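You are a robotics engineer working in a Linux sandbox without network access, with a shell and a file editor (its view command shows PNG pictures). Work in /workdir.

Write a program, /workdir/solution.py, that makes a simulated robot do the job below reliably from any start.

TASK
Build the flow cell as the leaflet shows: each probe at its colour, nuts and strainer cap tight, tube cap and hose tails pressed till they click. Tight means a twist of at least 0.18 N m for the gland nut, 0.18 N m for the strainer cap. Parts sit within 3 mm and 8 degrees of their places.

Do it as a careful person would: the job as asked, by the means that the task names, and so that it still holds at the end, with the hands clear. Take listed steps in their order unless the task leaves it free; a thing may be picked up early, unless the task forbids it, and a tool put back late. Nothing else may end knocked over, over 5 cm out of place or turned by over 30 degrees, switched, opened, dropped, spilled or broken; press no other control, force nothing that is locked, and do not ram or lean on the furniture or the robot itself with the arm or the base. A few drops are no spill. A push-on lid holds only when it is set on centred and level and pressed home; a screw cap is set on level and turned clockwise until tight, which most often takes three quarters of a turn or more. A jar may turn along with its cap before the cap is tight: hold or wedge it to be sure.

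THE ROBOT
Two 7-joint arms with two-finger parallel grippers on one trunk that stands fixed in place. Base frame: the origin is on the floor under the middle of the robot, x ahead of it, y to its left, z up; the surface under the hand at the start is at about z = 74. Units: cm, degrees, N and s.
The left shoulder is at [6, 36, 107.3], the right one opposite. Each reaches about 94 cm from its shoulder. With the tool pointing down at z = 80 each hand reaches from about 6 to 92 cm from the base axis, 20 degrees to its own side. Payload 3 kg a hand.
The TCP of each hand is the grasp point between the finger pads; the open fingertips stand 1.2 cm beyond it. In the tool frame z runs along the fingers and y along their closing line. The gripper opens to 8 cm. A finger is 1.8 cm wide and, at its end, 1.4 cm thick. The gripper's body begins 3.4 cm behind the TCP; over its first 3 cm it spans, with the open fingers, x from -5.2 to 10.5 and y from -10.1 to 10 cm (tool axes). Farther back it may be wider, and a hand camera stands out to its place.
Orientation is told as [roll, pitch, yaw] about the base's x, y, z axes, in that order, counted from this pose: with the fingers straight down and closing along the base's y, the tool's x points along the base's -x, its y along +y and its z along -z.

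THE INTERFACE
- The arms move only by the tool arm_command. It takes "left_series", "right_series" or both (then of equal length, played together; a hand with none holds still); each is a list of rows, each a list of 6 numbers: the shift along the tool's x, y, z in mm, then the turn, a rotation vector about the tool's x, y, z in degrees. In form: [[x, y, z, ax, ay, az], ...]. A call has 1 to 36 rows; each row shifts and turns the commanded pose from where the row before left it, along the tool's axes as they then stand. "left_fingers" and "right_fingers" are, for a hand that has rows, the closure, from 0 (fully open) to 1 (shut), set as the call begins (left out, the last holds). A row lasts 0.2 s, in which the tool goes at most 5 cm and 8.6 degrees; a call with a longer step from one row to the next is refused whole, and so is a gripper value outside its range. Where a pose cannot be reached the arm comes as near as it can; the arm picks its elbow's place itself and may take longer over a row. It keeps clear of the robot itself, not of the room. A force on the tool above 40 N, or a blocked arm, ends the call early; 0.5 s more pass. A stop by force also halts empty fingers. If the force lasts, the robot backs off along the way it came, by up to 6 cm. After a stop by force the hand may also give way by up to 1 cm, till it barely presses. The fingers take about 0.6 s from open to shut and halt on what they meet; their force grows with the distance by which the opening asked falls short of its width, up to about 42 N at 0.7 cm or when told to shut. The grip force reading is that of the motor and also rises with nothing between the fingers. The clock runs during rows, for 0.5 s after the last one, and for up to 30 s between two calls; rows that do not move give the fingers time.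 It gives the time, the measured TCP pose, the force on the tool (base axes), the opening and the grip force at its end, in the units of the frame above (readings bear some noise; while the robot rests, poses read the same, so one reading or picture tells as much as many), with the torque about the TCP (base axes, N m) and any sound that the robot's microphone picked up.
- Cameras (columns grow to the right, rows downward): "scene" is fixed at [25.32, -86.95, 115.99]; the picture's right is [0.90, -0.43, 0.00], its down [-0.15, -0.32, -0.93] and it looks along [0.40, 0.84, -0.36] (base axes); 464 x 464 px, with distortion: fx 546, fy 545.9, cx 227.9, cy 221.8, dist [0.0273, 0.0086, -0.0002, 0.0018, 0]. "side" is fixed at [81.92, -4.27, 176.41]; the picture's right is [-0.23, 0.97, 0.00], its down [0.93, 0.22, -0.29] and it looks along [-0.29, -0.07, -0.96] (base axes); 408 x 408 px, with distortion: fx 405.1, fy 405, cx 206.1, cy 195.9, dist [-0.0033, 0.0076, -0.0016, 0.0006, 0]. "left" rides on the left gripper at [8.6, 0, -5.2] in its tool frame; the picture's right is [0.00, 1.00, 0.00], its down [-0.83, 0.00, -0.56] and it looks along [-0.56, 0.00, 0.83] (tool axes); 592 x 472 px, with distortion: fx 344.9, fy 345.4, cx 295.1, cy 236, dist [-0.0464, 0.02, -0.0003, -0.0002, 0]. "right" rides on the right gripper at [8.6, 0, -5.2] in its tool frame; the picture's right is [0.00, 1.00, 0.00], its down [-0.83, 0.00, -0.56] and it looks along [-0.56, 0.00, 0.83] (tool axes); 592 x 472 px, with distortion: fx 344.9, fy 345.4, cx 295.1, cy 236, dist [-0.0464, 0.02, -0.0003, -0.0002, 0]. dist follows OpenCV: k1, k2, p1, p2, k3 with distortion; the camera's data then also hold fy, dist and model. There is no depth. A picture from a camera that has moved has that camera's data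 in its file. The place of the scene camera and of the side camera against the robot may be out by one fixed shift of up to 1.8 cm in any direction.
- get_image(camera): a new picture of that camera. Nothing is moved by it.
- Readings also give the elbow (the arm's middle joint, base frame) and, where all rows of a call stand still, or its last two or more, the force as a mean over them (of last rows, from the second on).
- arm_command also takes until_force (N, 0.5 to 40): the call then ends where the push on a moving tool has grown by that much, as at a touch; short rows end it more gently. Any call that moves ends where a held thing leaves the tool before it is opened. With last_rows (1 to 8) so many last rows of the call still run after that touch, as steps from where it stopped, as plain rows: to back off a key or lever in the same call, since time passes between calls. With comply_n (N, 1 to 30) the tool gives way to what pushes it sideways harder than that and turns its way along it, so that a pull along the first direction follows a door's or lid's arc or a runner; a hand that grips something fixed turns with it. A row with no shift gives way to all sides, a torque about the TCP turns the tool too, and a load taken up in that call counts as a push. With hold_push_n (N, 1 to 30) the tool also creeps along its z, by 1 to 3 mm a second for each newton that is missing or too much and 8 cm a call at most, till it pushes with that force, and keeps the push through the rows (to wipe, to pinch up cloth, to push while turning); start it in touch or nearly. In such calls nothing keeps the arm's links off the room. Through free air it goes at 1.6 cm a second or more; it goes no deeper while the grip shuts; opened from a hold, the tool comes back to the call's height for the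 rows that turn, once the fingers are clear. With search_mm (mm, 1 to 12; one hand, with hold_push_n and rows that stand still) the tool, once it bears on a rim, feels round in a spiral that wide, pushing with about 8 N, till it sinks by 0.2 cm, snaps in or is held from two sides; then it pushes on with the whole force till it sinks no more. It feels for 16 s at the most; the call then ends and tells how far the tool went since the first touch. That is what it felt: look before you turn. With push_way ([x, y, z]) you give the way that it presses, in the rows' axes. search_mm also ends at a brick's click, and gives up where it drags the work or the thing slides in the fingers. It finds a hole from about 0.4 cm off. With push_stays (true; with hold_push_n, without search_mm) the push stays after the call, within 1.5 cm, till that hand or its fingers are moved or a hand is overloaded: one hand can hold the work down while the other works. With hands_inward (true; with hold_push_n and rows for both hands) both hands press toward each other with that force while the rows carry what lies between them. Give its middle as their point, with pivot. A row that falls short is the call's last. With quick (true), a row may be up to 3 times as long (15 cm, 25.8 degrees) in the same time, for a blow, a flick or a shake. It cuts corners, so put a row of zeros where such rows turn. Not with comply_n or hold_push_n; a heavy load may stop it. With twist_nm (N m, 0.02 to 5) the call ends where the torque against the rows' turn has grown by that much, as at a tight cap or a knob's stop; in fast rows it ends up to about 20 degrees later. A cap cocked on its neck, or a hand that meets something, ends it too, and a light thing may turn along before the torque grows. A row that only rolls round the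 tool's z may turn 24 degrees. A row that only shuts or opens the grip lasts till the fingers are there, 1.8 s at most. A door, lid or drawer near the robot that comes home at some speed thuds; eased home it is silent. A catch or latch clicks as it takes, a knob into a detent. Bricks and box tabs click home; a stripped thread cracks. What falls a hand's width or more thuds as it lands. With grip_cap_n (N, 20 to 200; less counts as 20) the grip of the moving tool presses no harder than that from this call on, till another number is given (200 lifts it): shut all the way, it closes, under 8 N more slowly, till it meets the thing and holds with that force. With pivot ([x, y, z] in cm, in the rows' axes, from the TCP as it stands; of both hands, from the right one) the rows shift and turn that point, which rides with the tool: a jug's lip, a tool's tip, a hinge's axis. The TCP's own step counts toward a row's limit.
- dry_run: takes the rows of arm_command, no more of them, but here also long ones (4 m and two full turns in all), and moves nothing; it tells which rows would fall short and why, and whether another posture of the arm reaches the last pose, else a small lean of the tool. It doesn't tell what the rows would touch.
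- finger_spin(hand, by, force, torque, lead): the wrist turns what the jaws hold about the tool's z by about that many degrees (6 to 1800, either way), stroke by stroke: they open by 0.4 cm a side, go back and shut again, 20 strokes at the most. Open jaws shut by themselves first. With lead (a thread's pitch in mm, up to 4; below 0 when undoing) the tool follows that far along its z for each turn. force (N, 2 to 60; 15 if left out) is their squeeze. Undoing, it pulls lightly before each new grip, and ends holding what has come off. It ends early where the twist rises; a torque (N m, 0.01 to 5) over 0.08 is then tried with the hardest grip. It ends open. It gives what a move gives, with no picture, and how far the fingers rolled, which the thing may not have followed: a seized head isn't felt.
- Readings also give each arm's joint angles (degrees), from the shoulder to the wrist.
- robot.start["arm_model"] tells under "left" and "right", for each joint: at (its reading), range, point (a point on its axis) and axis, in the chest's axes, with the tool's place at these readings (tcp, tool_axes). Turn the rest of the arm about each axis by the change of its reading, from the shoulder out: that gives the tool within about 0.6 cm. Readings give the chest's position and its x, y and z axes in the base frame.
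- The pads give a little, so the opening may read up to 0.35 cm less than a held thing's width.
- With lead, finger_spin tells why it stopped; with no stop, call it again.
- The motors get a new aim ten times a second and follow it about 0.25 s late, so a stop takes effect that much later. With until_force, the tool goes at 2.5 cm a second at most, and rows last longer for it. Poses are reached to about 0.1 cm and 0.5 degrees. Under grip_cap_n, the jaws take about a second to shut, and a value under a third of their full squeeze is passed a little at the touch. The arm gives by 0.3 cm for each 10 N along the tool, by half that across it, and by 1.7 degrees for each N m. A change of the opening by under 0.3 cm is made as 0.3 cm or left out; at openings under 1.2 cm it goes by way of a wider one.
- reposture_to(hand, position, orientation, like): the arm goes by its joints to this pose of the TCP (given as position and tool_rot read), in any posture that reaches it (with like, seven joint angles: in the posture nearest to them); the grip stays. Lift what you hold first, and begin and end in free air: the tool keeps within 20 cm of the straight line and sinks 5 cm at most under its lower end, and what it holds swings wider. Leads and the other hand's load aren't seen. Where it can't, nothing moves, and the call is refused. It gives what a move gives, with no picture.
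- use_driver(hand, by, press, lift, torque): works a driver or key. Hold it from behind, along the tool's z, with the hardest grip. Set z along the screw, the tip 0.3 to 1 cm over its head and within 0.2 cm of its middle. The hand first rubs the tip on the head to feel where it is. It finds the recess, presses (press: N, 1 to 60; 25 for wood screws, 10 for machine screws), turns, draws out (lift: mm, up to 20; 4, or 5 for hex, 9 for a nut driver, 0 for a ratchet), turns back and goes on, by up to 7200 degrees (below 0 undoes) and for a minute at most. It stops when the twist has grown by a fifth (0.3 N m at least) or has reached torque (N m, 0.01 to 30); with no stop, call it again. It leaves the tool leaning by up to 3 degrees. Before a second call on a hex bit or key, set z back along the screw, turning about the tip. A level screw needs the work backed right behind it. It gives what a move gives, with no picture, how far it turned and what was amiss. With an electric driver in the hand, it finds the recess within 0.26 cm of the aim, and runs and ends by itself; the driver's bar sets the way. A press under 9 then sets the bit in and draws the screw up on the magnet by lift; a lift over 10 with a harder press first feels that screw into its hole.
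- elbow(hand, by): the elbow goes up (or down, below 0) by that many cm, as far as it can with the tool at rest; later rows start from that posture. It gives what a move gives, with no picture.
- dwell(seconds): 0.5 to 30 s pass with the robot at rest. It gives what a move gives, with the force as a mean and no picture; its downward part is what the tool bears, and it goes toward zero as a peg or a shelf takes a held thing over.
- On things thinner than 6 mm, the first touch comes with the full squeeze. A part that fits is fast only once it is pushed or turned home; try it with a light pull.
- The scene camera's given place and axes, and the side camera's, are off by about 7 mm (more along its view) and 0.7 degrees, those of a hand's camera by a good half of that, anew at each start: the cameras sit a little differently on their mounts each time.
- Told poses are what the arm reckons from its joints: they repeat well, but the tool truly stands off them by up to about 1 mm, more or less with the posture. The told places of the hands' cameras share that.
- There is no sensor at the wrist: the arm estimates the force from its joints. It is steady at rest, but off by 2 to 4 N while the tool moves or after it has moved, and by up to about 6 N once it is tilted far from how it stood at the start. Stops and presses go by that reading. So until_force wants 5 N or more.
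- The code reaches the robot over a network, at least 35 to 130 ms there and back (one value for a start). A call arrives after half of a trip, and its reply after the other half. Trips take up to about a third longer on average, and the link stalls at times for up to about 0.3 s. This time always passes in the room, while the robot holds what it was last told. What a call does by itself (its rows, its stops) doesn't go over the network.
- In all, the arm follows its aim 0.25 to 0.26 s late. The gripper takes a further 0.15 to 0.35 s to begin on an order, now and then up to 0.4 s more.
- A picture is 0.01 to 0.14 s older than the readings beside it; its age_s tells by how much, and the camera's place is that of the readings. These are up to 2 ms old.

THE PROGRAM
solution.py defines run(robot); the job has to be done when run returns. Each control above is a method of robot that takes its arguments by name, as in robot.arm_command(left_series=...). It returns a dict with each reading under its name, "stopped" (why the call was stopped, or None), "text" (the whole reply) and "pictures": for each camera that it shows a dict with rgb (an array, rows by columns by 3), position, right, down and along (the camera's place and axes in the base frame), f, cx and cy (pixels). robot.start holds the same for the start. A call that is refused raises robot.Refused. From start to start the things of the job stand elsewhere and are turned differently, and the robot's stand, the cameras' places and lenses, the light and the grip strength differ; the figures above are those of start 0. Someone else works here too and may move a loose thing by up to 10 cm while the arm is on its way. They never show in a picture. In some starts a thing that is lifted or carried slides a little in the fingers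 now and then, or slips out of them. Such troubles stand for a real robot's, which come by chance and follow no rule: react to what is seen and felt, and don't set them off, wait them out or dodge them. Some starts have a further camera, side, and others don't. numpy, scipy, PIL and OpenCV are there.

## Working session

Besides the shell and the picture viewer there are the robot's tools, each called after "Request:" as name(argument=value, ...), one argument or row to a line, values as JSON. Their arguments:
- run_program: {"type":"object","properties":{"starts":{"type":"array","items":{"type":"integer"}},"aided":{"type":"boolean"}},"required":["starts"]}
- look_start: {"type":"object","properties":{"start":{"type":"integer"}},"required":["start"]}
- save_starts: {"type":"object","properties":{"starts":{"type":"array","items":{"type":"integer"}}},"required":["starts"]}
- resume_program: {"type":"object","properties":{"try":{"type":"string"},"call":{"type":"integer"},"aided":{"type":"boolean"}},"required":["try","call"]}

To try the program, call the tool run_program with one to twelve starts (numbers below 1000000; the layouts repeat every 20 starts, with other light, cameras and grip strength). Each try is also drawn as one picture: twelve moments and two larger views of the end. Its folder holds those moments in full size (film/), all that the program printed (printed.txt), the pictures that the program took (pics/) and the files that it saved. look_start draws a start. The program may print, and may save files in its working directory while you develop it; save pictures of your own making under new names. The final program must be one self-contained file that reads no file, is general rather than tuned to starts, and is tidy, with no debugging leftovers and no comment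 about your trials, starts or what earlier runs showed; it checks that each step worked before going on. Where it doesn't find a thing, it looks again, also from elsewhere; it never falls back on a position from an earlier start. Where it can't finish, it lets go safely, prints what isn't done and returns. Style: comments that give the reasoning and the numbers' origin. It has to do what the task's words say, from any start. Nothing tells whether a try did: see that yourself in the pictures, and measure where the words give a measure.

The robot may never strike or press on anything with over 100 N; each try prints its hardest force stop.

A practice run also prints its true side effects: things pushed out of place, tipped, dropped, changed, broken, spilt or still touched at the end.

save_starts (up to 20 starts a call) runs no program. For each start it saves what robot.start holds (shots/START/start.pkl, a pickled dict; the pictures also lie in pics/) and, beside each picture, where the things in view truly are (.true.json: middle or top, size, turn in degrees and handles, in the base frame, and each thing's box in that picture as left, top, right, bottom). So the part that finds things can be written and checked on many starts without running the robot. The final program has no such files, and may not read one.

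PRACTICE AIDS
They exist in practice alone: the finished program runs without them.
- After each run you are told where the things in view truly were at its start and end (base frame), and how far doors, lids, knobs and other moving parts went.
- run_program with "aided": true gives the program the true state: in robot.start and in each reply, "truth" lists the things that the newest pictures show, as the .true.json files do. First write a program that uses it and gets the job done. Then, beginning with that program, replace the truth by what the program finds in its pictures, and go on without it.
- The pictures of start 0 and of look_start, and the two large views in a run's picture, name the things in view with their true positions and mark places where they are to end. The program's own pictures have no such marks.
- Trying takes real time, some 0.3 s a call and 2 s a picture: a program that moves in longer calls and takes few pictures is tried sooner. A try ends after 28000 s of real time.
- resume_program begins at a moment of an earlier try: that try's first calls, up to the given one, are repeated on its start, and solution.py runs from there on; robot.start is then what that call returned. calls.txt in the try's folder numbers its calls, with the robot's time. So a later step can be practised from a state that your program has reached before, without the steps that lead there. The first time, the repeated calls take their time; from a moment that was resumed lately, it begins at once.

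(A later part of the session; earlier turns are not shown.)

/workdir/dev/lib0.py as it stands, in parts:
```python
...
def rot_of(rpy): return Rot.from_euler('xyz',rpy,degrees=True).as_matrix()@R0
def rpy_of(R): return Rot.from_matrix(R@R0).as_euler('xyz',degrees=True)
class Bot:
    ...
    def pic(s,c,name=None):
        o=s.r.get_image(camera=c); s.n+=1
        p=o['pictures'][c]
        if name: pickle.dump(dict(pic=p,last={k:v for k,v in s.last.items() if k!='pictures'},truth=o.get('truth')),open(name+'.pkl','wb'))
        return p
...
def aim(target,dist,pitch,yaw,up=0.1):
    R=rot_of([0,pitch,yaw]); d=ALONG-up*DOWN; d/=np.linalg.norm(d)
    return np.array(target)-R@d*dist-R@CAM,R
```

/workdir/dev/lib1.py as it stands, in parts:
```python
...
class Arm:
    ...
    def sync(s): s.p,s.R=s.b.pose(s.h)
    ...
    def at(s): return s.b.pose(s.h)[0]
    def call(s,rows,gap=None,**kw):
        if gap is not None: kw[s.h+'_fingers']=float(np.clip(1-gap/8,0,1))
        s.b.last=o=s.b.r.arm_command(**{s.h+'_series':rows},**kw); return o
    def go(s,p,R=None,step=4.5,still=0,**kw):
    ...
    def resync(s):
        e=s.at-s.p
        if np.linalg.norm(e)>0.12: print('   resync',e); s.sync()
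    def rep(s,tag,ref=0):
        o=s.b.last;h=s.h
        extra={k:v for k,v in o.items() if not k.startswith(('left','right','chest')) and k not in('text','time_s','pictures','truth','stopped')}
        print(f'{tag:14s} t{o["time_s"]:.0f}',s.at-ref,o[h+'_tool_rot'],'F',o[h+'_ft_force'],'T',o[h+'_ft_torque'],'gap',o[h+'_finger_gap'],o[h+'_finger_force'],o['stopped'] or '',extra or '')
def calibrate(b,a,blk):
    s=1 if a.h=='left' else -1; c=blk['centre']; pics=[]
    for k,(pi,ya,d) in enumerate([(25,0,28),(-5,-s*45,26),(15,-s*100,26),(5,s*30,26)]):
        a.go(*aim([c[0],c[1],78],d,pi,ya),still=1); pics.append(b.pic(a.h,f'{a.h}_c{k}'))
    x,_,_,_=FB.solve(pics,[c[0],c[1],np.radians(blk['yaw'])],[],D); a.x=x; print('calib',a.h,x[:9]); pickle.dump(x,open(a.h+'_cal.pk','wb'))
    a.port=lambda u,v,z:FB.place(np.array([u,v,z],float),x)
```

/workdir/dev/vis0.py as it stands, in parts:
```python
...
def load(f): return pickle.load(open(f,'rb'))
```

```bash
cd /workdir; cat > dev/e6.py <<'E'
def survey(b,A,T,blk,close=True):
    L,R=A['left'],A['right']; V=rot_of([0,0,0]); park={'left':[42,48,100],'right':[42,-48,100]}
    for h,s in(('left',1),('right',-1)):
        a=A[h]
        if h=='left': R.go(park['right'],V)
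        for k,(t,d,pi,ya) in enumerate([([64,s*40,75],36,12,0),([66,s*30,75],32,15,-s*75),([64,s*20,75],36,12,0),([70,s*2,75],38,0,-s*15)]):
            a.go(*aim(t,d,pi,ya),still=1); b.pic(h,f'{h}_s{k}')
        c=blk['centre']
        for k,(pi,ya,d) in enumerate([(25,0,26),(15,-s*90,22),(5,-s*45,18),(15,s*40,22)]):
            a.go(*aim([c[0],c[1],78],d,pi,ya),still=1,gap=[8,4,2,0.][k]); b.pic(h,f'{h}_c{k}')
        if close:
          for i,t in enumerate(T):
            c=t['centre']
            if t is blk or (t['name'] in('probe seal','gland nut') or 'probe' in t['name'])!=(h=='left'): continue
            top=c[2]+t['size'][2]/2
            ya=[0,-s*40,s*30,-s*80][i%4]
            a.go([a.p[0],a.p[1],max(a.p[2],89)]) if a.p[2]<88 else None
            a.go([c[0],c[1],max(top+5,87.5)],rot_of([0,0,ya]),still=1,gap=8); b.pic(h,f'{h}_p{i}')
        a.go([a.p[0],a.p[1],98],V); a.go(park[h],V)
def spin(b,a,p,name,strip):
    s=1 if a.h=='left' else -1; h=a.h
    def turn(deg,step=24,**kw):
        n=int(np.ceil(abs(deg)/step)); o=a.call([[0,0,kw.get('lead',0)*deg/360/n,0,0,deg/n]]*n+[[0]*6]*kw.get('still',0),**{k:v for k,v in kw.items() if k not in('lead','still')}); return o
    key=f"{h} joints allow a turn about the tool's z of"
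    tot=0; z=p[2]
    for k in range(8):
        a.call([[0]*6],gap=4.3); a.sync(); back=b.last[key][1]+25 if key in b.last else -60
        Rn=a.R; yaw=rpy_of(Rn)[2]; a.go([p[0],p[1],z],rot_of([0,0,yaw]))
        turn(back); a.call([[0]*6],gap=0,grip_cap_n=200); a.rep(' grip',p); j0=b.last[h+'_joint angles'][6]
        o=turn(270,24,twist_nm=0.25,lead=1.5); j1=b.last[h+'_joint angles'][6]; tot+=abs(j1-j0); a.rep(f' turn {tot:.0f}',p); z=max(82.15,z-.11)
        if o['stopped']: break
    a.call([[0]*6],gap=4.3); turn(-120); a.call([[0]*6],gap=0); a.rep(' regrip',p)
    for k in range(30 if strip else 12):
        o=turn(3,3,still=1); print('   ',b.last[h+'_joint angles'][6],b.last[h+'_tool_rot'][2],b.last[h+'_ft_torque'][2],b.last[h+'_ft_force'],b.last.get('heard'),o['stopped'])
        if not strip and abs(b.last[h+'_ft_torque'][2])>0.6: break
    a.call([[0]*6],gap=4.3); a.rep(' open',p); a.sync()
def run(robot):
    start=int(os.getcwd().split('start')[-1])
    b=Bot(robot); T=robot.start['truth']; blk=[t for t in T if t['name']=='flow cell block'][0]
    L,R=Arm(b,'left'),Arm(b,'right'); A=dict(left=L,right=R); V=rot_of([0,0,0]); park={'left':[42,48,100],'right':[42,-48,100]}
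    pickle.dump({k:v for k,v in robot.start.items()},open('start.pk','wb'))
    if start<40: return survey(b,A,T,blk)
    def things(n): return [t for t in T if t['name']==n and t['tilt']<5]
    def best_yaw(t):
        c=np.array(t['centre'][:2]); best=None
        for y in range(-80,81,20):
            e=np.array([-np.sin(np.radians(y)),np.cos(np.radians(y))]); f=np.array([e[1],-e[0]])
            cl=min(min(np.linalg.norm(c+k*e*(t['size'][0]/2+1.3)-np.array(o['centre'][:2])) for k in(-1,1))-o['size'][0]/2 for o in T if o is not t and o is not blk)
            for o in T:
                if o is not t and o['size'][2]>8:
                    d=np.array(o['centre'][:2])-c
                    if abs(d@e)<11.5: cl=min(cl,abs(d@f)-2.5)
                    if abs(d@e)<3 and abs(d@f)<12: cl=min(cl,0)
            sc=min(cl,2.2)-abs(y)/300
            if best is None or sc>best[0]: best=(sc,y)
        return best[1]
    def pick(a,t,s,w,name,cap=200):
        c=t['centre']; p=np.array([c[0],c[1],t['foot_top_z'][0]+s]); Rr=rot_of([0,0,best_yaw(t)])
        a.go([p[0],p[1],92],Rr,gap=w+1.4); a.resync(); a.go(p+[0,0,3]); a.go(p,step=1.5,still=1)
        a.go(p,gap=0,grip_cap_n=cap); a.rep('grip '+name,p); a.go([p[0],p[1],92],step=2.5); T.remove(t)
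    def insert(a,q,s,name,deep,Rr=V,force=8):
        p=q+[0,0,s]; a.go([p[0],p[1],max(92,p[2]+2)],Rr); a.go(p+[0,0,1.5],step=3,still=1); b.pic(a.h,name+'_hover')
        a.go(p+[0,0,0.3],step=.6); a.go(p-[0,0,deep],step=max(.15,(deep+.3)/35),until_force=force); a.rep('  down',p)
        if a.at[2]>p[2]-min(deep-.1,0.3):
            b.pic(a.h,name+'_touch'); a.call([[0]*6]*3,hold_push_n=10,search_mm=3); a.sync(); a.rep('  search',p)
        return p
    def release(a,w,name):
        a.go(a.p,gap=w+1.0); a.go([a.p[0],a.p[1],max(a.p[2]+5,88)],step=2.5); a.resync(); b.pic(a.h,name+'_done')
        print('  truth',[(t['name'],t['centre'],t['tilt']) for t in b.last.get('truth',[]) if np.linalg.norm(np.array(t['centre'][:2])-a.p[:2])<2.5 and t['name']!='flow cell block'])
    if start in(41,43):
        R.go(park['right'],V); calibrate(b,L,blk); q=L.port(6,1,79.8) if start==41 else L.port(-6,1,79.8)
        pick(L,things('probe seal')[0],1.9,1.7,'seal',20); insert(L,q,1.9,'seal',0.6); release(L,1.7,'seal')
        pick(L,things('conductivity probe')[0],7.0,1.5,'probe'); insert(L,q+[0,0,.9],7,'probe',4.6); release(L,1.5,'probe')
        pick(L,things('gland nut')[0],3.0,3.2,'nut'); p=insert(L,q+[0,0,5.3],3.0,'nut',6.2)
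        spin(b,L,np.r_[p[:2],82.4],'nut',start==41); L.go(L.p+[0,0,6]); b.pic('left','nut_done')
    if start in(42,44):
        L.go(park['left'],V); calibrate(b,R,blk)
        pick(R,things('strainer screen')[0],5.4,1.8,'screen',20); insert(R,R.port(-12,1,79.6),5.4,'screen',4.2); release(R,1.8,'screen')
        pick(R,things('strainer cap')[0],3.3,3.4,'cap'); p=insert(R,R.port(-12,1,81.2),3.3,'cap',2.8)
        spin(b,R,np.r_[p[:2],82.25],'cap',start==42); R.go(R.p+[0,0,6]); b.pic('right','cap_done')
    if start in(46,55):
        L.go(park['left'],V); calibrate(b,R,blk)
        pick(R,things('hose tail')[0],4.0,1.0,'tail'); p=insert(R,R.port(12 if start==46 else -12,-4,77.2),4.0,'tail',1.3)
        for k in range(14):
            o=R.go(R.p-[0,0,.12],still=1); R.rep('  push',p)
            if o['stopped'] or o.get('heard'): break
        R.go(R.p+[0,0,.3],still=1); R.rep('  back',p);R.go(R.p+[0,0,.3],still=1); R.rep('  back',p); release(R,1,'tail'); R.go([R.p[0],R.p[1],98],V); R.go(park['right'],V)
        # handover clearance
        c=np.array([52,0,98.]); u=np.array([0,1,1])/2**.5
        Rr=rot_of([0,0,90]); Rr=Rot.from_euler('x',45,degrees=True).as_matrix()@Rr
        Rl=Rot.from_euler('x',-45,degrees=True).as_matrix()@rot_of([0,0,-90])
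        print('axes',Rr.T,Rl.T)
        R.go(c+[0,-12,0],Rr,gap=1.8); R.go(c,still=1); R.rep('ho right',c); print(b.last['right_joint angles'])
        L.go(c+u*14,Rl,gap=3,still=1)
        for d in(14,8,5,3.5,2.8,2.2):
            L.go(c+u*d,step=1,still=1); L.rep(f'ho left {d}',c+u*d); print(R.at-c,b.last['right_ft_force'],b.last['left_joint angles']); b.pic('left',f'ho{d}'); 
        b.pic('right','ho_r'); b.pic('scene','ho_s'); L.go(c+u*14)
        Rr=Rot.from_euler('x',90,degrees=True).as_matrix()@rot_of([0,0,90]); Rl=Rot.from_euler('x',-90,degrees=True).as_matrix()@rot_of([0,0,-90])
        L.go(c+[0,14,0],Rl); R.go(c,Rr,still=1); R.rep('ff right',c); print(b.last['right_joint angles'])
        for d in(8,5,3):
            L.go(c+[0,d,0],step=1,still=1); L.rep(f'ff left {d}',c+[0,d,0]); print(R.at-c,b.last['left_joint angles'])
        b.pic('scene','ff_s')
    if start in(47,48,49,50):
        rng=np.random.default_rng(start)
        for a,s,names in((L,1,[('acidity probe',7,1.5),('gland nut',2.3,3.2),('oxygen probe',7,1.5),('gland nut',2.3,3.2),('probe seal',1.9,1.7)]),(R,-1,[('sight tube',8,2),('strainer screen',4.8,1.8),('strainer cap',2.6,3.4),('tube cap',1.55,2.7),('meter float',2,1.1)])):
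            if s==1: R.go(park['right'],V)
            spots=[]
            for i,(n,sz,w) in enumerate(names):
                if not things(n): continue
                pick(a,things(n)[0],sz,w,n,20); 
                q=np.array([rng.uniform(52,66),s*(rng.uniform(30,50) if start<49 else rng.uniform(18,36)),84+sz*.6])
                a.go([q[0],q[1],92],V); a.go(q,rot_of([0,rng.choice([-25,-60,-45]),0])); a.go(q,gap=8,still=3); print('   drop',n,b.last.get('heard')); a.go([q[0],q[1],92],V)
            for k,(t,d,pi,ya) in enumerate([([60,s*45,75],36,12,0),([62,s*33,75],32,15,-s*75),([60,s*22,75],36,12,0)]):
                a.go(*aim(t,d,pi,ya),still=1); b.pic(a.h,f'{a.h}_s{k}')
                if k==1: seen=b.r.get_image(camera='scene').get('truth',[])+pickle.load(open(f'{a.h}_s{k}.pkl','rb'))['truth']
            done=[]
            for i,t in enumerate(seen):
                c=t['centre']
                if t['tilt']>5 and c[1]*s>0 and c[2]>70 and c not in done and t['name']!='hose tail':
                    done.append(c); a.go([c[0],c[1],88],rot_of([0,0,rng.uniform(-50,50)]),still=1); b.pic(a.h,f'{a.h}_p{i}')
            a.go([a.p[0],a.p[1],98],V); a.go(park[a.h],V)
E
cat dev/lib0.py dev/lib1.py dev/e6.py > solution.py; python3 -c "import ast;ast.parse(open('solution.py').read())"
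```

```text
(no output)
```

Request:
run_program(
  starts=[41,42,43,44,46,55,47,48,49,50],
  aided=true,
)

```text
start 41: the program ran to its end; ended at 146 s after 98 calls; force stops 0; side effects: none; picture: runs/007_start41/film.png
truly, at the start (base frame, cm): flow cell block middle [65.9, 3.2, 76.9], turned 79.0 degrees; probe seal middle [49.2, 45.9, 74.8], turned 51.0 degrees; acidity probe middle [69.0, 33.1, 78.9], turned -87.0 degrees; probe seal middle [53.3, 37.7, 75.3], turned -150.0 degrees; oxygen probe middle [69.4, 26.1, 78.9], turned -87.0 degrees; probe seal middle [56.2, 25.4, 75.3], turned -87.0 degrees; conductivity probe middle [68.6, 40.1, 78.9], turned -87.0 degrees; strainer screen middle [72.1, -31.5, 77.2], turned 103.0 degrees; sight tube middle [70.5, -26.6, 79.3], turned -86.0 degrees; meter float middle [62.4, -35.7, 75.4], turned -177.0 degrees; gland nut middle [59.0, 41.5, 75.8], turned 98.0 degrees; gland nut middle [62.4, 32.7, 75.8], turned -87.0 degrees; gland nut middle [61.0, 25.0, 75.8], turned 78.0 degrees; strainer cap middle [60.7, -19.5, 76.1], turned 167.0 degrees; tube cap middle [60.1, -27.5, 75.2], turned -174.0 degrees; hose tail middle [55.3, -16.8, 75.5], turned -133.0 degrees
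truly, at the end (base frame, cm): flow cell block middle [65.9, 3.2, 76.9], turned 79.0 degrees; probe seal middle [49.2, 45.9, 74.8], turned 51.0 degrees; acidity probe middle [69.0, 33.1, 78.9], turned -87.0 degrees; probe seal middle [66.1, 9.3, 79.9], turned -153.0 degrees; oxygen probe middle [69.4, 26.1, 78.9], turned -87.0 degrees; probe seal middle [56.2, 25.4, 75.3], turned -87.0 degrees; conductivity probe middle [66.1, 9.3, 80.9], turned -47.0 degrees; strainer screen middle [72.1, -31.5, 77.2], turned 103.0 degrees; sight tube middle [70.5, -26.6, 79.3], turned -86.0 degrees; meter float middle [62.4, -35.7, 75.4], turned -177.0 degrees; gland nut middle [66.0, 9.3, 80.4], turned 179.0 degrees; gland nut middle [62.4, 32.7, 75.8], turned -87.0 degrees; gland nut middle [61.0, 25.0, 75.8], turned 78.0 degrees; strainer cap middle [60.7, -19.5, 76.1], turned 167.0 degrees; tube cap middle [60.1, -27.5, 75.2], turned -174.0 degrees; hose tail middle [55.3, -16.8, 75.5], turned -133.0 degrees
F [-2.5, -0.7, 1.4] T [-0.24, 0.06, 0.05] gap 3.09 37.8  
 turn 241      t90 [-0.06  0.02 -0.05] [-0.1, 0.4, -175.2] F [0.9, -0.2, 3.9] T [0.12, -0.02, 0.08] gap 3.09 38.2  
 grip          t97 [-0.05 -0.05 -0.11] [0.5, 0.1, 99.8] F [-1.2, -0.9, 0.3] T [-0.13, 0.18, 0.05] gap 3.13 38.1  
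 turn 482      t100 [ 0.01  0.01 -0.23] [0.0, -0.1, -170.7] F [-3.9, 0.6, 2.2] T [-0.24, -0.15, 0.12] gap 3.11 38.1  
 grip          t107 [-0.08 -0.05 -0.17] [0.3, 0.2, 94.8] F [-3.7, -0.3, 1.3] T [0.05, 0.26, -0.24] gap 3.09 38.3  
 turn 488      t108 [-0.09 -0.05 -0.17] [0.3, 0.1, 87.9] F [-1.1, 1.9, 1.1] T [-0.03, 0.12, 0.04] gap 3.09 38.0 stopped in row 2 (left hand): the torque grew by the amount asked; the commanded pose is now the measured one {'stopped in row 2 (left hand)': 'the torque grew by the amount asked; the commanded pose is now the measured one'}
 regrip        t113 [-0.11  0.04 -0.21] [0.4, 0.0, 132.9] F [-3.1, 0.6, 1.3] T [-0.23, -0.11, -0.01] gap 3.06 37.6  
    115.9 130.0 -0.06 [-3.4, 1.5, 1.2] None None
    113.0 126.9 -0.07 [-2.5, 1.9, 1.3] None None
    110.0 123.9 0.03 [-2.6, 2.2, 0.8] None None
    106.9 120.9 -0.06 [-4.2, 1.5, 1.6] None None
    104.1 118.0 -0.05 [-3.4, 2.1, 1.1] None None
    100.7 114.7 0.04 [-3.3, 2.3, 0.1] None None
    97.9 111.9 -0.17 [-2.8, 2.7, 0.2] None None
    94.8 108.7 -0.16 [-1.1, 4.1, -0.3] None None
    92.2 106.1 -0.05 [-1.6, 2.7, 0.3] None None
    88.8 102.9 -0.08 [-1.7, 2.1, 1.6] None None
    85.9 99.9 -0.06 [-1.5, 2.9, 1.2] None None
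    82.9 96.9 -0.12 [-3.3, 2.2, 0.9] None None
    80.1 94.0 -0.07 [-2.9, 4.1, 1.6] None None
    77.1 91.0 -0.09 [-1.2, 3.9, 1.2] None None
    73.9 87.9 0.03 [-1.4, 2.6, 0.1] None None
    70.8 84.9 -0.06 [-2.4, 2.7, 1.0] None None
    67.9 81.8 -0.18 [-1.5, 3.0, 1.1] None None
    64.8 78.8 0.01 [-3.4, 4.1, 1.1] None None
    62.1 76.0 0.07 [-1.9, 3.9, 2.1] None None
    58.9 72.8 0.06 [-0.9, 2.7, -0.1] None None
    56.0 70.0 -0.03 [-1.0, 3.1, 0.9] None None
    53.0 67.0 0.09 [-2.1, 2.9, -0.1] None None
    50.1 64.1 -0.04 [3.0, 0.2, -0.2] None None
    47.1 61.1 0.14 [3.3, 1.7, -0.8] None None
    44.1 58.0 0.16 [1.9, 3.0, 0.2] None None
    41.1 55.0 -0.06 [1.7, 4.0, 0.2] None None
    38.1 52.0 -0.09 [1.9, 1.3, 0.5] None None
    35.2 49.1 0.02 [2.8, 1.2, 0.0] None None
    31.8 45.7 -0.08 [3.6, 3.1, 0.2] None None
    29.0 42.9 -0.05 [3.7, 2.3, 0.4] None None
 open          t144 [-0.09 -0.08 -0.11] [-0.1, 0.3, 42.9] F [0.2, 1.0, 0.4] T [-0.2, 0.1, 0.04] gap 4.33 0.0

start 42: the program ran to its end; ended at 133 s after 88 calls; force stops 0; side effects: none; picture: runs/007_start42/film.png
truly, at the start (base frame, cm): flow cell block middle [57.7, -5.5, 76.9], turned 171.0 degrees; probe seal middle [56.4, 19.1, 75.3], turned -65.0 degrees; acidity probe middle [67.2, 22.0, 78.9], turned -89.0 degrees; probe seal middle [56.4, 36.4, 74.8], turned 155.0 degrees; oxygen probe middle [67.3, 15.0, 78.9], turned -89.0 degrees; probe seal middle [51.3, 19.0, 75.3], turned 88.0 degrees; conductivity probe middle [67.1, 29.0, 78.9], turned -89.0 degrees; strainer screen middle [68.9, -35.1, 77.2], turned 12.0 degrees; sight tube middle [68.4, -39.2, 79.3], turned -86.0 degrees; meter float middle [57.3, -38.7, 75.4], turned -111.0 degrees; gland nut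 middle [61.7, 31.5, 75.8], turned -73.0 degrees; gland nut middle [60.6, 21.9, 75.8], turned -89.0 degrees; gland nut middle [61.9, 16.8, 75.8], turned -18.0 degrees; strainer cap middle [60.0, -33.1, 76.1], turned -50.0 degrees; tube cap middle [60.5, -44.7, 75.2], turned -163.0 degrees; hose tail middle [55.0, -24.5, 74.9], turned -85.0 degrees
truly, at the end (base frame, cm): flow cell block middle [57.7, -5.5, 76.9], turned 171.0 degrees; probe seal middle [56.4, 19.1, 75.3], turned -65.0 degrees; acidity probe middle [67.2, 22.0, 78.9], turned -89.0 degrees; probe seal middle [56.4, 36.4, 74.8], turned 155.0 degrees; oxygen probe middle [67.3, 15.0, 78.9], turned -89.0 degrees; probe seal middle [51.3, 19.0, 75.3], turned 88.0 degrees; conductivity probe middle [67.1, 29.0, 78.9], turned -89.0 degrees; strainer screen middle [69.4, -8.5, 78.5], turned 23.0 degrees; sight tube middle [68.4, -39.2, 79.3], turned -86.0 degrees; meter float middle [57.3, -38.7, 75.4], turned -111.0 degrees; gland nut middle [61.7, 31.5, 75.8], turned -73.0 degrees; gland nut middle [60.6, 21.9, 75.8], turned -89.0 degrees; gland nut middle [61.9, 16.8, 75.8], turned -18.0 degrees; strainer cap middle [63.4, -39.2, 76.1], turned -62.0 degrees; tube cap middle [60.5, -44.7, 75.2], turned -163.0 degrees; hose tail middle [55.0, -24.5, 74.9], turned -85.0 degrees
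[0.3, 0.0, -40.4] F [3.3, -0.3, 2.8] T [-0.09, 0.36, -0.04] gap 1.62 48.9  
 grip          t83 [ 0.01 -0.04 -0.01] [-0.1, -0.1, -125.1] F [1.4, -0.7, 2.4] T [-0.01, 0.21, 0.0] gap 1.62 48.5  
 turn 732      t86 [ 0.04 -0.04 -0.15] [0.1, 0.3, -35.4] F [1.8, 0.0, 2.8] T [-0.2, 0.12, -0.2] gap 1.62 49.5  
 grip          t93 [-0.02  0.05 -0.02] [0.3, 0.1, -130.0] F [2.6, 0.4, 0.9] T [-0.16, 0.22, -0.21] gap 1.65 48.7  
 turn 856      t96 [ 0.05  0.03 -0.08] [-0.2, 0.1, 94.5] F [2.7, -1.1, 0.5] T [0.04, 0.26, -0.14] gap 1.62 48.8 stopped in row 7 (right hand): the torque grew by the amount asked; the commanded pose is now the measured one {'stopped in row 7 (right hand)': 'the torque grew by the amount asked; the commanded pose is now the measured one'}
 regrip        t100 [ 0.05  0.05 -0.08] [0.3, 0.2, -145.2] F [2.2, -0.8, -0.6] T [-0.08, 0.09, 0.04] gap 1.62 48.9  
    -166.2 -148.1 -0.02 [3.2, -1.0, 0.1] None None
    -163.6 -150.9 -0.05 [2.8, -0.7, 0.7] None None
    -160.7 -154.1 -0.04 [4.4, -0.9, 0.6] None None
    -157.8 -157.3 -0.13 [4.1, 0.0, -0.6] None None
    -155.2 -160.1 -0.13 [4.0, -1.0, -0.6] None None
    -152.4 -163.2 -0.08 [3.2, -0.7, -1.2] None None
    -149.5 -166.3 -0.08 [4.4, -1.2, -1.1] None None
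    -146.8 -169.3 -0.09 [2.3, -1.1, 0.1] None None
    -144.3 -172.0 -0.32 [1.7, -1.0, -0.3] None None
    -141.4 -175.2 -0.12 [1.5, 0.4, 0.7] None None
    -138.8 -178.0 -0.06 [2.5, 0.2, 0.4] None None
    -136.0 178.9 -0.11 [2.1, 0.4, -0.1] None None
    -133.1 175.7 -0.23 [2.1, 0.4, -1.7] None None
    -130.3 172.7 -0.22 [4.3, 0.2, -1.0] None None
    -127.8 169.9 -0.04 [2.4, 0.5, -0.6] None None
    -124.9 166.8 -0.15 [1.8, 0.9, -0.3] None None
    -122.1 163.6 0.02 [1.7, -0.1, -0.2] None None
    -119.7 161.0 -0.12 [2.2, -0.1, 0.6] None None
    -116.7 157.8 -0.14 [2.3, 0.5, 0.5] None None
    -114.2 154.9 -0.12 [2.8, 0.8, -0.7] None None
    -111.4 151.8 -0.31 [1.4, 1.2, 0.1] None None
    -108.5 148.7 -0.24 [3.2, -0.3, 0.5] None None
    -105.9 145.9 -0.24 [2.9, -0.4, 1.2] None None
    -103.2 142.9 -0.19 [2.8, -1.6, 0.4] None None
    -100.4 139.7 -0.16 [3.6, -1.9, 0.4] None None
    -97.8 136.9 -0.28 [2.7, -1.6, 0.7] None None
    -94.9 133.8 -0.15 [4.3, -3.3, 0.8] None None
    -92.0 130.7 -0.18 [2.7, -1.8, 0.7] None None
    -89.4 127.8 -0.25 [2.6, -1.5, -0.4] None None
    -86.7 124.8 -0.04 [3.2, -0.6, -0.4] None None
 open          t132 [ 0.05 -0.04 -0.07] [0.0, 0.3, 124.8] F [3.3, -0.4, -0.4] T [-0.06, 0.35, -0.04] gap 4.32 0.0

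start 43: the program ran to its end; ended at 101 s after 68 calls; force stops 0; side effects: none; picture: runs/007_start43/film.png
truly, at the start (base frame, cm): flow cell block middle [70.0, -6.0, 76.9], turned -89.0 degrees; probe seal middle [68.7, 22.4, 75.3], turned -117.0 degrees; acidity probe middle [73.1, 23.0, 78.9], turned -90.0 degrees; probe seal middle [57.4, 36.2, 74.8], turned 26.0 degrees; oxygen probe middle [73.1, 16.0, 78.9], turned -90.0 degrees; probe seal middle [72.8, 36.4, 74.8], turned 141.0 degrees; conductivity probe middle [73.1, 30.0, 78.9], turned -90.0 degrees; strainer screen middle [74.7, -43.6, 77.2], turned -13.0 degrees; sight tube middle [75.0, -36.6, 79.3], turned -88.0 degrees; meter float middle [65.3, -30.9, 75.4], turned 23.0 degrees; gland nut middle [67.9, 31.4, 75.8], turned 73.0 degrees; gland nut middle [62.3, 25.2, 75.8], turned -18.0 degrees; gland nut middle [67.2, 14.5, 75.8], turned 144.0 degrees; strainer cap middle [71.7, -30.5, 76.1], turned 145.0 degrees; tube cap middle [68.6, -40.3, 75.2], turned -88.0 degrees; hose tail middle [61.4, -27.1, 75.4], turned 177.0 degrees
truly, at the end (base frame, cm): flow cell block middle [70.0, -6.0, 76.9], turned -89.0 degrees; probe seal middle [68.7, 22.4, 75.3], turned -117.0 degrees; acidity probe middle [73.1, 23.0, 78.9], turned -90.0 degrees; probe seal middle [57.4, 36.2, 74.8], turned 26.0 degrees; oxygen probe middle [73.1, 16.0, 78.9], turned -90.0 degrees; probe seal middle [72.8, 36.4, 74.8], turned 141.0 degrees; conductivity probe middle [70.8, 0.0, 80.2], turned 134.0 degrees; strainer screen middle [74.7, -43.6, 77.2], turned -13.0 degrees; sight tube middle [75.0, -36.6, 79.3], turned -88.0 degrees; meter float middle [65.3, -30.9, 75.4], turned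 23.0 degrees; gland nut middle [65.2, 31.4, 76.1], turned 88.0 degrees; gland nut middle [62.3, 25.2, 75.8], turned -18.0 degrees; gland nut middle [67.2, 14.5, 75.8], turned 144.0 degrees; strainer cap middle [71.7, -30.5, 76.1], turned 145.0 degrees; tube cap middle [68.6, -40.3, 75.2], turned -88.0 degrees; hose tail middle [61.4, -27.1, 75.4], turned 177.0 degrees
calib left [70.03 -5.9  -1.54 -0.15  0.23  0.44 -0.    0.   -0.  ]
   resync [-4.53  5.58  0.11]
grip seal      t25 [ 0.58 -0.08  1.88] [0.2, -7.9, 0.2] F [-2.0, 1.3, 32.2] T [0.4, -1.15, -0.18] gap 0.0 14.9  
  down         t33 [-0.02 -0.01 -0.71] [0.2, 0.0, 0.0] F [-0.6, -0.6, 1.9] T [0.19, 0.06, 0.02] gap 0.0 14.5  
   resync [ 0.02 -0.03 -0.24]
  truth []
grip probe     t42 [0.06 0.01 0.1 ] [0.0, 0.2, -60.1] F [0.2, -0.7, 0.3] T [0.2, 0.09, -0.1] gap 1.48 37.5  
  down         t55 [ 0.08  0.05 -4.58] [0.1, 0.0, -0.4] F [-0.3, -0.7, 0.8] T [0.44, 0.06, 0.01] gap 1.48 36.8  
  truth [('conductivity probe', [70.8, 0.0, 80.2], 0)]
grip nut       t64 [0.08 0.05 0.08] [0.1, 0.0, -0.1] F [-0.1, 2.1, -0.4] T [-0.22, 0.0, -0.07] gap 3.04 37.0  
  down         t74 [ 0.09  0.01 -2.21] [-0.1, 0.1, -0.1] F [1.5, 0.2, 0.7] T [0.21, 0.11, -0.13] gap 0.0 28.6 stopped in row 17 (left hand): the force on the tool changed by as much as was asked; the commanded pose now lies on the row's line, as far along as the tool got {'stopped in row 17 (left hand)': "the force on the tool changed by as much as was asked; the commanded pose now lies on the row's line, as far along as the tool got"}
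 grip          t79 [ 0.01 -0.   -0.02] [0.0, 0.0, 75.0] F [0.7, 1.5, 0.0] T [0.05, 0.18, -0.21] gap 1.48 36.5  
 turn 146      t82 [-0.04 -0.05 -0.04] [0.3, 0.4, -84.8] F [0.5, -1.0, 1.4] T [0.35, -0.03, -0.18] gap 1.48 37.0 stopped in row 8 (left hand): the torque grew by the amount asked; the commanded pose is now the measured one {'stopped in row 8 (left hand)': 'the torque grew by the amount asked; the commanded pose is now the measured one'}
 regrip        t86 [-0.   -0.02 -0.03] [0.0, -0.4, 35.1] F [-0.3, 1.1, 0.9] T [0.09, -0.07, -0.3] gap 1.51 37.4  
    60.7 31.8 -0.24 [-0.4, 1.2, -0.8] None None
    58.3 29.1 -0.04 [1.2, 0.3, -0.6] None None
    55.3 25.9 -0.08 [0.6, -0.2, 1.5] None None
    52.9 23.2 -0.15 [0.2, -0.3, 1.9] None None
    50.0 20.1 -0.25 [0.9, -0.2, 0.0] None None
    47.3 17.1 -0.11 [0.7, -1.2, 0.0] None None
    44.4 13.9 -0.18 [0.3, 0.8, 0.7] None None
    41.6 10.9 -0.02 [-0.1, 0.8, 1.0] None None
    39.2 8.1 -0.14 [-0.2, 1.0, 1.2] None None
    36.3 5.0 -0.1 [0.0, 0.0, 0.9] None None
    33.4 1.8 -0.13 [-0.4, 0.5, -1.1] None None
    30.9 -1.0 -0.13 [0.6, 1.0, 0.7] None None
 open          t100 [-0.01 -0.08 -0.04] [0.5, -0.3, -1.0] F [0.4, 0.9, 0.7] T [0.18, 0.12, -0.13] gap 4.29 0.0

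start 44: the program ran to its end; ended at 127 s after 74 calls; force stops 0; side effects: none; picture: runs/007_start44/film.png
truly, at the start (base frame, cm): flow cell block middle [66.2, -5.9, 76.9], turned -89.0 degrees; probe seal middle [54.7, 10.1, 74.8], turned 148.0 degrees; acidity probe middle [73.1, 23.0, 78.9], turned -90.0 degrees; probe seal middle [75.0, 8.3, 74.8], turned 172.0 degrees; oxygen probe middle [73.1, 16.0, 78.9], turned -90.0 degrees; probe seal middle [74.0, 26.3, 75.3], turned -172.0 degrees; conductivity probe middle [73.1, 30.0, 78.9], turned -90.0 degrees; strainer screen middle [60.5, -47.0, 77.2], turned -140.0 degrees; sight tube middle [70.8, -38.7, 79.3], turned -95.0 degrees; meter float middle [57.6, -32.3, 75.4], turned -163.0 degrees; gland nut middle [66.5, 30.0, 75.8], turned -90.0 degrees; gland nut middle [66.5, 23.0, 75.8], turned -90.0 degrees; gland nut middle [65.2, 13.2, 75.8], turned -113.0 degrees; strainer cap middle [62.3, -31.3, 76.1], turned -176.0 degrees; tube cap middle [66.0, -38.9, 75.2], turned -82.0 degrees; hose tail middle [56.7, -23.8, 74.9], turned 176.0 degrees
truly, at the end (base frame, cm): flow cell block middle [66.2, -5.9, 76.9], turned -89.0 degrees; probe seal middle [54.7, 10.1, 74.8], turned 148.0 degrees; acidity probe middle [73.1, 23.0, 78.9], turned -90.0 degrees; probe seal middle [75.0, 8.3, 74.8], turned 172.0 degrees; oxygen probe middle [73.1, 16.0, 78.9], turned -90.0 degrees; probe seal middle [74.0, 26.3, 75.3], turned -172.0 degrees; conductivity probe middle [73.1, 30.0, 78.9], turned -90.0 degrees; strainer screen middle [66.9, 6.2, 78.5], turned -138.0 degrees; sight tube middle [70.8, -38.7, 79.3], turned -95.0 degrees; meter float middle [57.6, -32.3, 75.4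], turned -163.0 degrees; gland nut middle [66.5, 30.0, 75.8], turned -90.0 degrees; gland nut middle [66.5, 23.0, 75.8], turned -90.0 degrees; gland nut middle [65.2, 13.2, 75.8], turned -113.0 degrees; strainer cap middle [66.9, 6.1, 80.0], turned 168.0 degrees; tube cap middle [66.0, -38.9, 75.2], turned -82.0 degrees; hose tail middle [56.7, -23.8, 74.9], turned 176.0 degrees
opped in row 21 (right hand): the force on the tool changed by as much as was asked; the commanded pose now lies on the row's line, as far along as the tool got {'stopped in row 21 (right hand)': "the force on the tool changed by as much as was asked; the commanded pose now lies on the row's line, as far along as the tool got"}
 grip          t66 [ 0.13 -0.08  0.02] [0.1, 0.1, -115.0] F [2.8, -2.5, -0.2] T [-0.13, 0.09, -0.03] gap 3.31 31.6  
 turn 250      t72 [ 0.06 -0.05 -0.06] [0.1, 0.2, -25.2] F [1.0, -4.1, 1.2] T [-0.02, 0.0, 0.11] gap 3.31 31.9  
 grip          t78 [ 0.1  -0.07 -0.09] [0.4, -0.1, -119.9] F [3.6, -0.3, 0.2] T [-0.33, 0.11, 0.15] gap 3.31 32.2  
 turn 501      t81 [ 0.04 -0.02 -0.14] [0.1, -0.1, -30.2] F [0.6, -3.2, -0.8] T [-0.04, -0.1, 0.09] gap 3.31 32.1  
 grip          t88 [ 0.1  -0.07 -0.13] [0.4, -0.3, -115.0] F [0.9, -3.4, 0.0] T [-0.11, -0.35, 0.09] gap 3.31 31.7  
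 turn 751      t91 [ 0.04 -0.05 -0.18] [0.0, 0.2, -25.3] F [-0.4, -4.0, -0.3] T [0.12, -0.11, 0.16] gap 3.31 32.3  
 grip          t98 [ 0.08 -0.06 -0.15] [-0.1, 0.0, -120.3] F [2.2, -2.6, -1.3] T [-0.23, 0.06, 0.06] gap 3.31 32.0  
 turn 1001     t100 [ 0.08 -0.07 -0.21] [0.1, -0.1, -30.0] F [2.8, -3.9, 0.2] T [0.03, 0.06, 0.28] gap 3.31 31.9  
 grip          t107 [ 0.04 -0.12 -0.07] [0.0, 0.2, -115.0] F [0.2, -3.8, 0.3] T [-0.08, -0.14, 0.04] gap 3.28 31.5  
 turn 1006     t108 [ 0.07 -0.07 -0.03] [0.1, 0.3, -120.0] F [2.6, -1.2, -1.8] T [-0.12, 0.02, 0.07] gap 3.28 30.9 stopped in row 2 (right hand): the torque grew by the amount asked; the commanded pose is now the measured one {'stopped in row 2 (right hand)': 'the torque grew by the amount asked; the commanded pose is now the measured one'}
 regrip        t113 [ 0.04 -0.14 -0.05] [0.1, 0.3, -88.0] F [0.8, -1.4, -0.8] T [0.06, -0.01, 0.12] gap 3.24 31.7  
    -205.8 -90.8 0.01 [1.4, -1.2, -0.4] None None
    -202.6 -94.0 0.0 [1.2, -0.8, -0.3] None None
    -199.9 -96.8 0.09 [1.0, -0.5, -0.5] None None
    -197.1 -99.6 0.06 [0.1, 0.2, -0.3] None None
    -194.3 -102.6 0.17 [1.2, -0.3, -0.3] None None
    -191.1 -105.8 0.24 [1.3, 0.2, -0.5] None None
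    -188.4 -108.5 0.2 [1.4, -0.5, -0.3] None None
    -185.6 -111.3 0.43 [0.9, -0.7, -1.5] None None
    -182.6 -114.3 0.27 [1.7, 0.4, -0.7] None None
    -179.9 -117.2 0.47 [2.0, -0.2, -1.1] None None
    -177.0 -120.1 0.67 [1.1, -0.7, -0.4] None None
 open          t125 [ 0.04 -0.13 -0.04] [0.0, 0.2, -120.8] F [0.9, -0.9, -0.6] T [0.03, 0.04, 0.15] gap 4.25 0.1

start 46: the program ran to its end; ended at 97 s after 66 calls; force stops 0; side effects: none; picture: runs/007_start46/film.png
truly, at the start (base frame, cm): flow cell block middle [70.4, 3.0, 76.9], turned -90.0 degrees; probe seal middle [61.7, 23.7, 75.3], turned 125.0 degrees; acidity probe middle [73.1, 33.0, 78.9], turned -90.0 degrees; probe seal middle [59.5, 46.4, 74.8], turned 20.0 degrees; oxygen probe middle [73.1, 26.0, 78.9], turned -90.0 degrees; probe seal middle [61.9, 19.6, 74.8], turned -88.0 degrees; conductivity probe middle [73.1, 40.0, 78.9], turned -90.0 degrees; strainer screen middle [57.4, -16.4, 77.2], turned -46.0 degrees; sight tube middle [73.1, -27.0, 79.3], turned -90.0 degrees; meter float middle [73.2, -33.2, 75.4], turned 161.0 degrees; gland nut middle [66.5, 40.0, 75.8], turned -90.0 degrees; gland nut middle [68.8, 33.0, 75.8], turned -94.0 degrees; gland nut middle [66.5, 26.0, 75.8], turned -90.0 degrees; strainer cap middle [70.7, -20.4, 76.1], turned -105.0 degrees; tube cap middle [65.9, -27.0, 75.2], turned 84.0 degrees; hose tail middle [59.9, -20.0, 76.7], turned -90.0 degrees
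truly, at the end (base frame, cm): flow cell block middle [70.4, 3.0, 76.9], turned -90.0 degrees; probe seal middle [61.7, 23.7, 75.3], turned 125.0 degrees; acidity probe middle [73.1, 33.0, 78.9], turned -90.0 degrees; probe seal middle [59.5, 46.4, 74.8], turned 20.0 degrees; oxygen probe middle [73.1, 26.0, 78.9], turned -90.0 degrees; probe seal middle [61.9, 19.6, 74.8], turned -88.0 degrees; conductivity probe middle [73.1, 40.0, 78.9], turned -90.0 degrees; strainer screen middle [57.4, -16.4, 77.2], turned -46.0 degrees; sight tube middle [73.1, -27.0, 79.3], turned -90.0 degrees; meter float middle [73.2, -33.2, 75.4], turned 161.0 degrees; gland nut middle [66.5, 40.0, 75.8], turned -90.0 degrees; gland nut middle [68.8, 33.0, 75.8], turned -94.0 degrees; gland nut middle [66.5, 26.0, 75.8], turned -90.0 degrees; strainer cap middle [70.7, -20.4, 76.1], turned -105.0 degrees; tube cap middle [65.9, -27.0, 75.2], turned 84.0 degrees; hose tail middle [66.4, -9.0, 78.3], turned -71.0 degrees
05 -1.25] [-0.7, -1.3, -1.1] F [-13.1, -9.4, 25.2] T [0.4, 0.13, 0.23] gap 0.84 32.2  
  back         t59 [ 0.58 -0.05 -1.25] [-0.7, -1.3, -1.1] F [-10.6, -8.4, 19.6] T [0.45, 0.13, 0.23] gap 0.84 32.2  
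   resync [ 0.15 -0.05 -0.05]
  truth [('hose tail', [66.4, -9.0, 78.3], 0)]
axes [[-0.   -0.71 -0.71]
 [-1.    0.    0.  ]
 [ 0.    0.71 -0.71]] [[-0.    0.71 -0.71]
 [ 1.    0.   -0.  ]
 [ 0.   -0.71 -0.71]]
ho right       t72 [0.04 0.06 0.1 ] [0.4, -45.0, 89.7] F [-0.9, -2.8, -1.7] T [0.27, -0.04, -0.01] gap 1.75 0.0  
[65.2, 9.6, -34.4, 128.2, 74.6, 44.1, -115.0]
ho left 14     t78 [ 0.02 -0.02 -0.11] [-0.1, -45.0, -90.0] F [-0.5, 0.3, 0.0] T [0.24, 0.07, -0.21] gap 3.04 0.0  
[0.04 0.01 0.09] [-1.1, -3.7, -0.6] [49.4, -9.3, -28.9, 134.0, 52.4, 49.8, -103.5]
ho left 8      t80 [-0.04 -0.02 -0.11] [-0.1, -45.0, -90.0] F [0.3, -0.1, -0.1] T [-0.07, 0.13, -0.13] gap 3.04 0.0  
[ 0.03 -0.02  0.08] [-1.3, -3.6, -0.5] [52.1, -2.1, -26.7, 132.9, 61.4, 45.7, -108.6]
ho left 5      t82 [-0.03  0.04 -0.13] [-0.1, -45.0, -90.0] F [-1.3, 0.1, -0.2] T [-0.08, -0.1, -0.18] gap 3.04 0.1  
[ 0.03 -0.02  0.08] [-1.2, -3.2, -1.0] [52.9, 1.9, -25.3, 131.6, 66.0, 44.3, -111.2]
ho left 3.5    t83 [ 0.    0.03 -0.09] [-0.1, -45.0, -90.0] F [-1.1, 1.2, -1.2] T [-0.19, 0.02, -0.15] gap 3.04 0.0  
[ 0.03 -0.01  0.08] [-1.3, -3.5, -1.5] [53.3, 4.0, -24.5, 130.7, 68.2, 43.6, -112.3]
ho left 2.8    t84 [ 0.   -0.02 -0.12] [-0.1, -45.0, -90.0] F [-1.0, 0.4, 0.2] T [-0.08, 0.02, -0.15] gap 3.04 0.1  
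[ 0.03 -0.01  0.08] [-1.2, -3.5, -1.5] [53.5, 4.9, -24.1, 130.3, 69.4, 43.3, -112.9]
ho left 2.2    t85 [ 0.02  0.02 -0.03] [-0.1, -45.0, -90.0] F [0.6, 1.4, 0.2] T [-0.03, -0.01, -0.27] gap 3.04 0.1  
[ 0.02 -0.02  0.08] [-1.1, -4.0, -1.9] [53.5, 5.7, -23.8, 129.9, 70.1, 43.1, -113.3]
ff right       t92 [0.1  0.05 0.07] [41.6, -89.8, 48.3] F [-3.0, -2.1, -1.5] T [0.07, -0.03, -0.06] gap 1.75 0.0  
[48.7, 20.9, -29.6, 131.5, 112.9, 87.8, -148.2]
ff left 8      t94 [-0.01 -0.01 -0.07] [-78.7, -89.9, -11.2] F [-0.3, -0.3, 0.1] T [0.15, -0.16, -0.23] gap 3.04 0.0  
[0.09 0.05 0.07] [43.5, 19.3, -34.6, 135.5, 104.4, 94.3, -149.9]
ff left 5      t96 [-0.04 -0.06 -0.12] [-73.4, -89.9, -16.6] F [0.3, -0.1, 1.7] T [0.25, -0.17, -0.4] gap 3.04 0.1  
[0.08 0.03 0.07] [45.1, 19.7, -32.2, 134.4, 107.7, 91.7, -149.5]
ff left 3      t97 [-0.03 -0.03 -0.13] [-72.5, -89.9, -17.4] F [0.2, -0.4, -0.2] T [0.05, -0.27, -0.22] gap 3.04 0.0  
[0.09 0.05 0.07] [46.1, 20.1, -30.6, 133.4, 109.7, 90.1, -149.1]

start 55: the program ran to its end; ended at 73 s after 57 calls; force stops 0; side effects: none; picture: runs/007_start55/film.png
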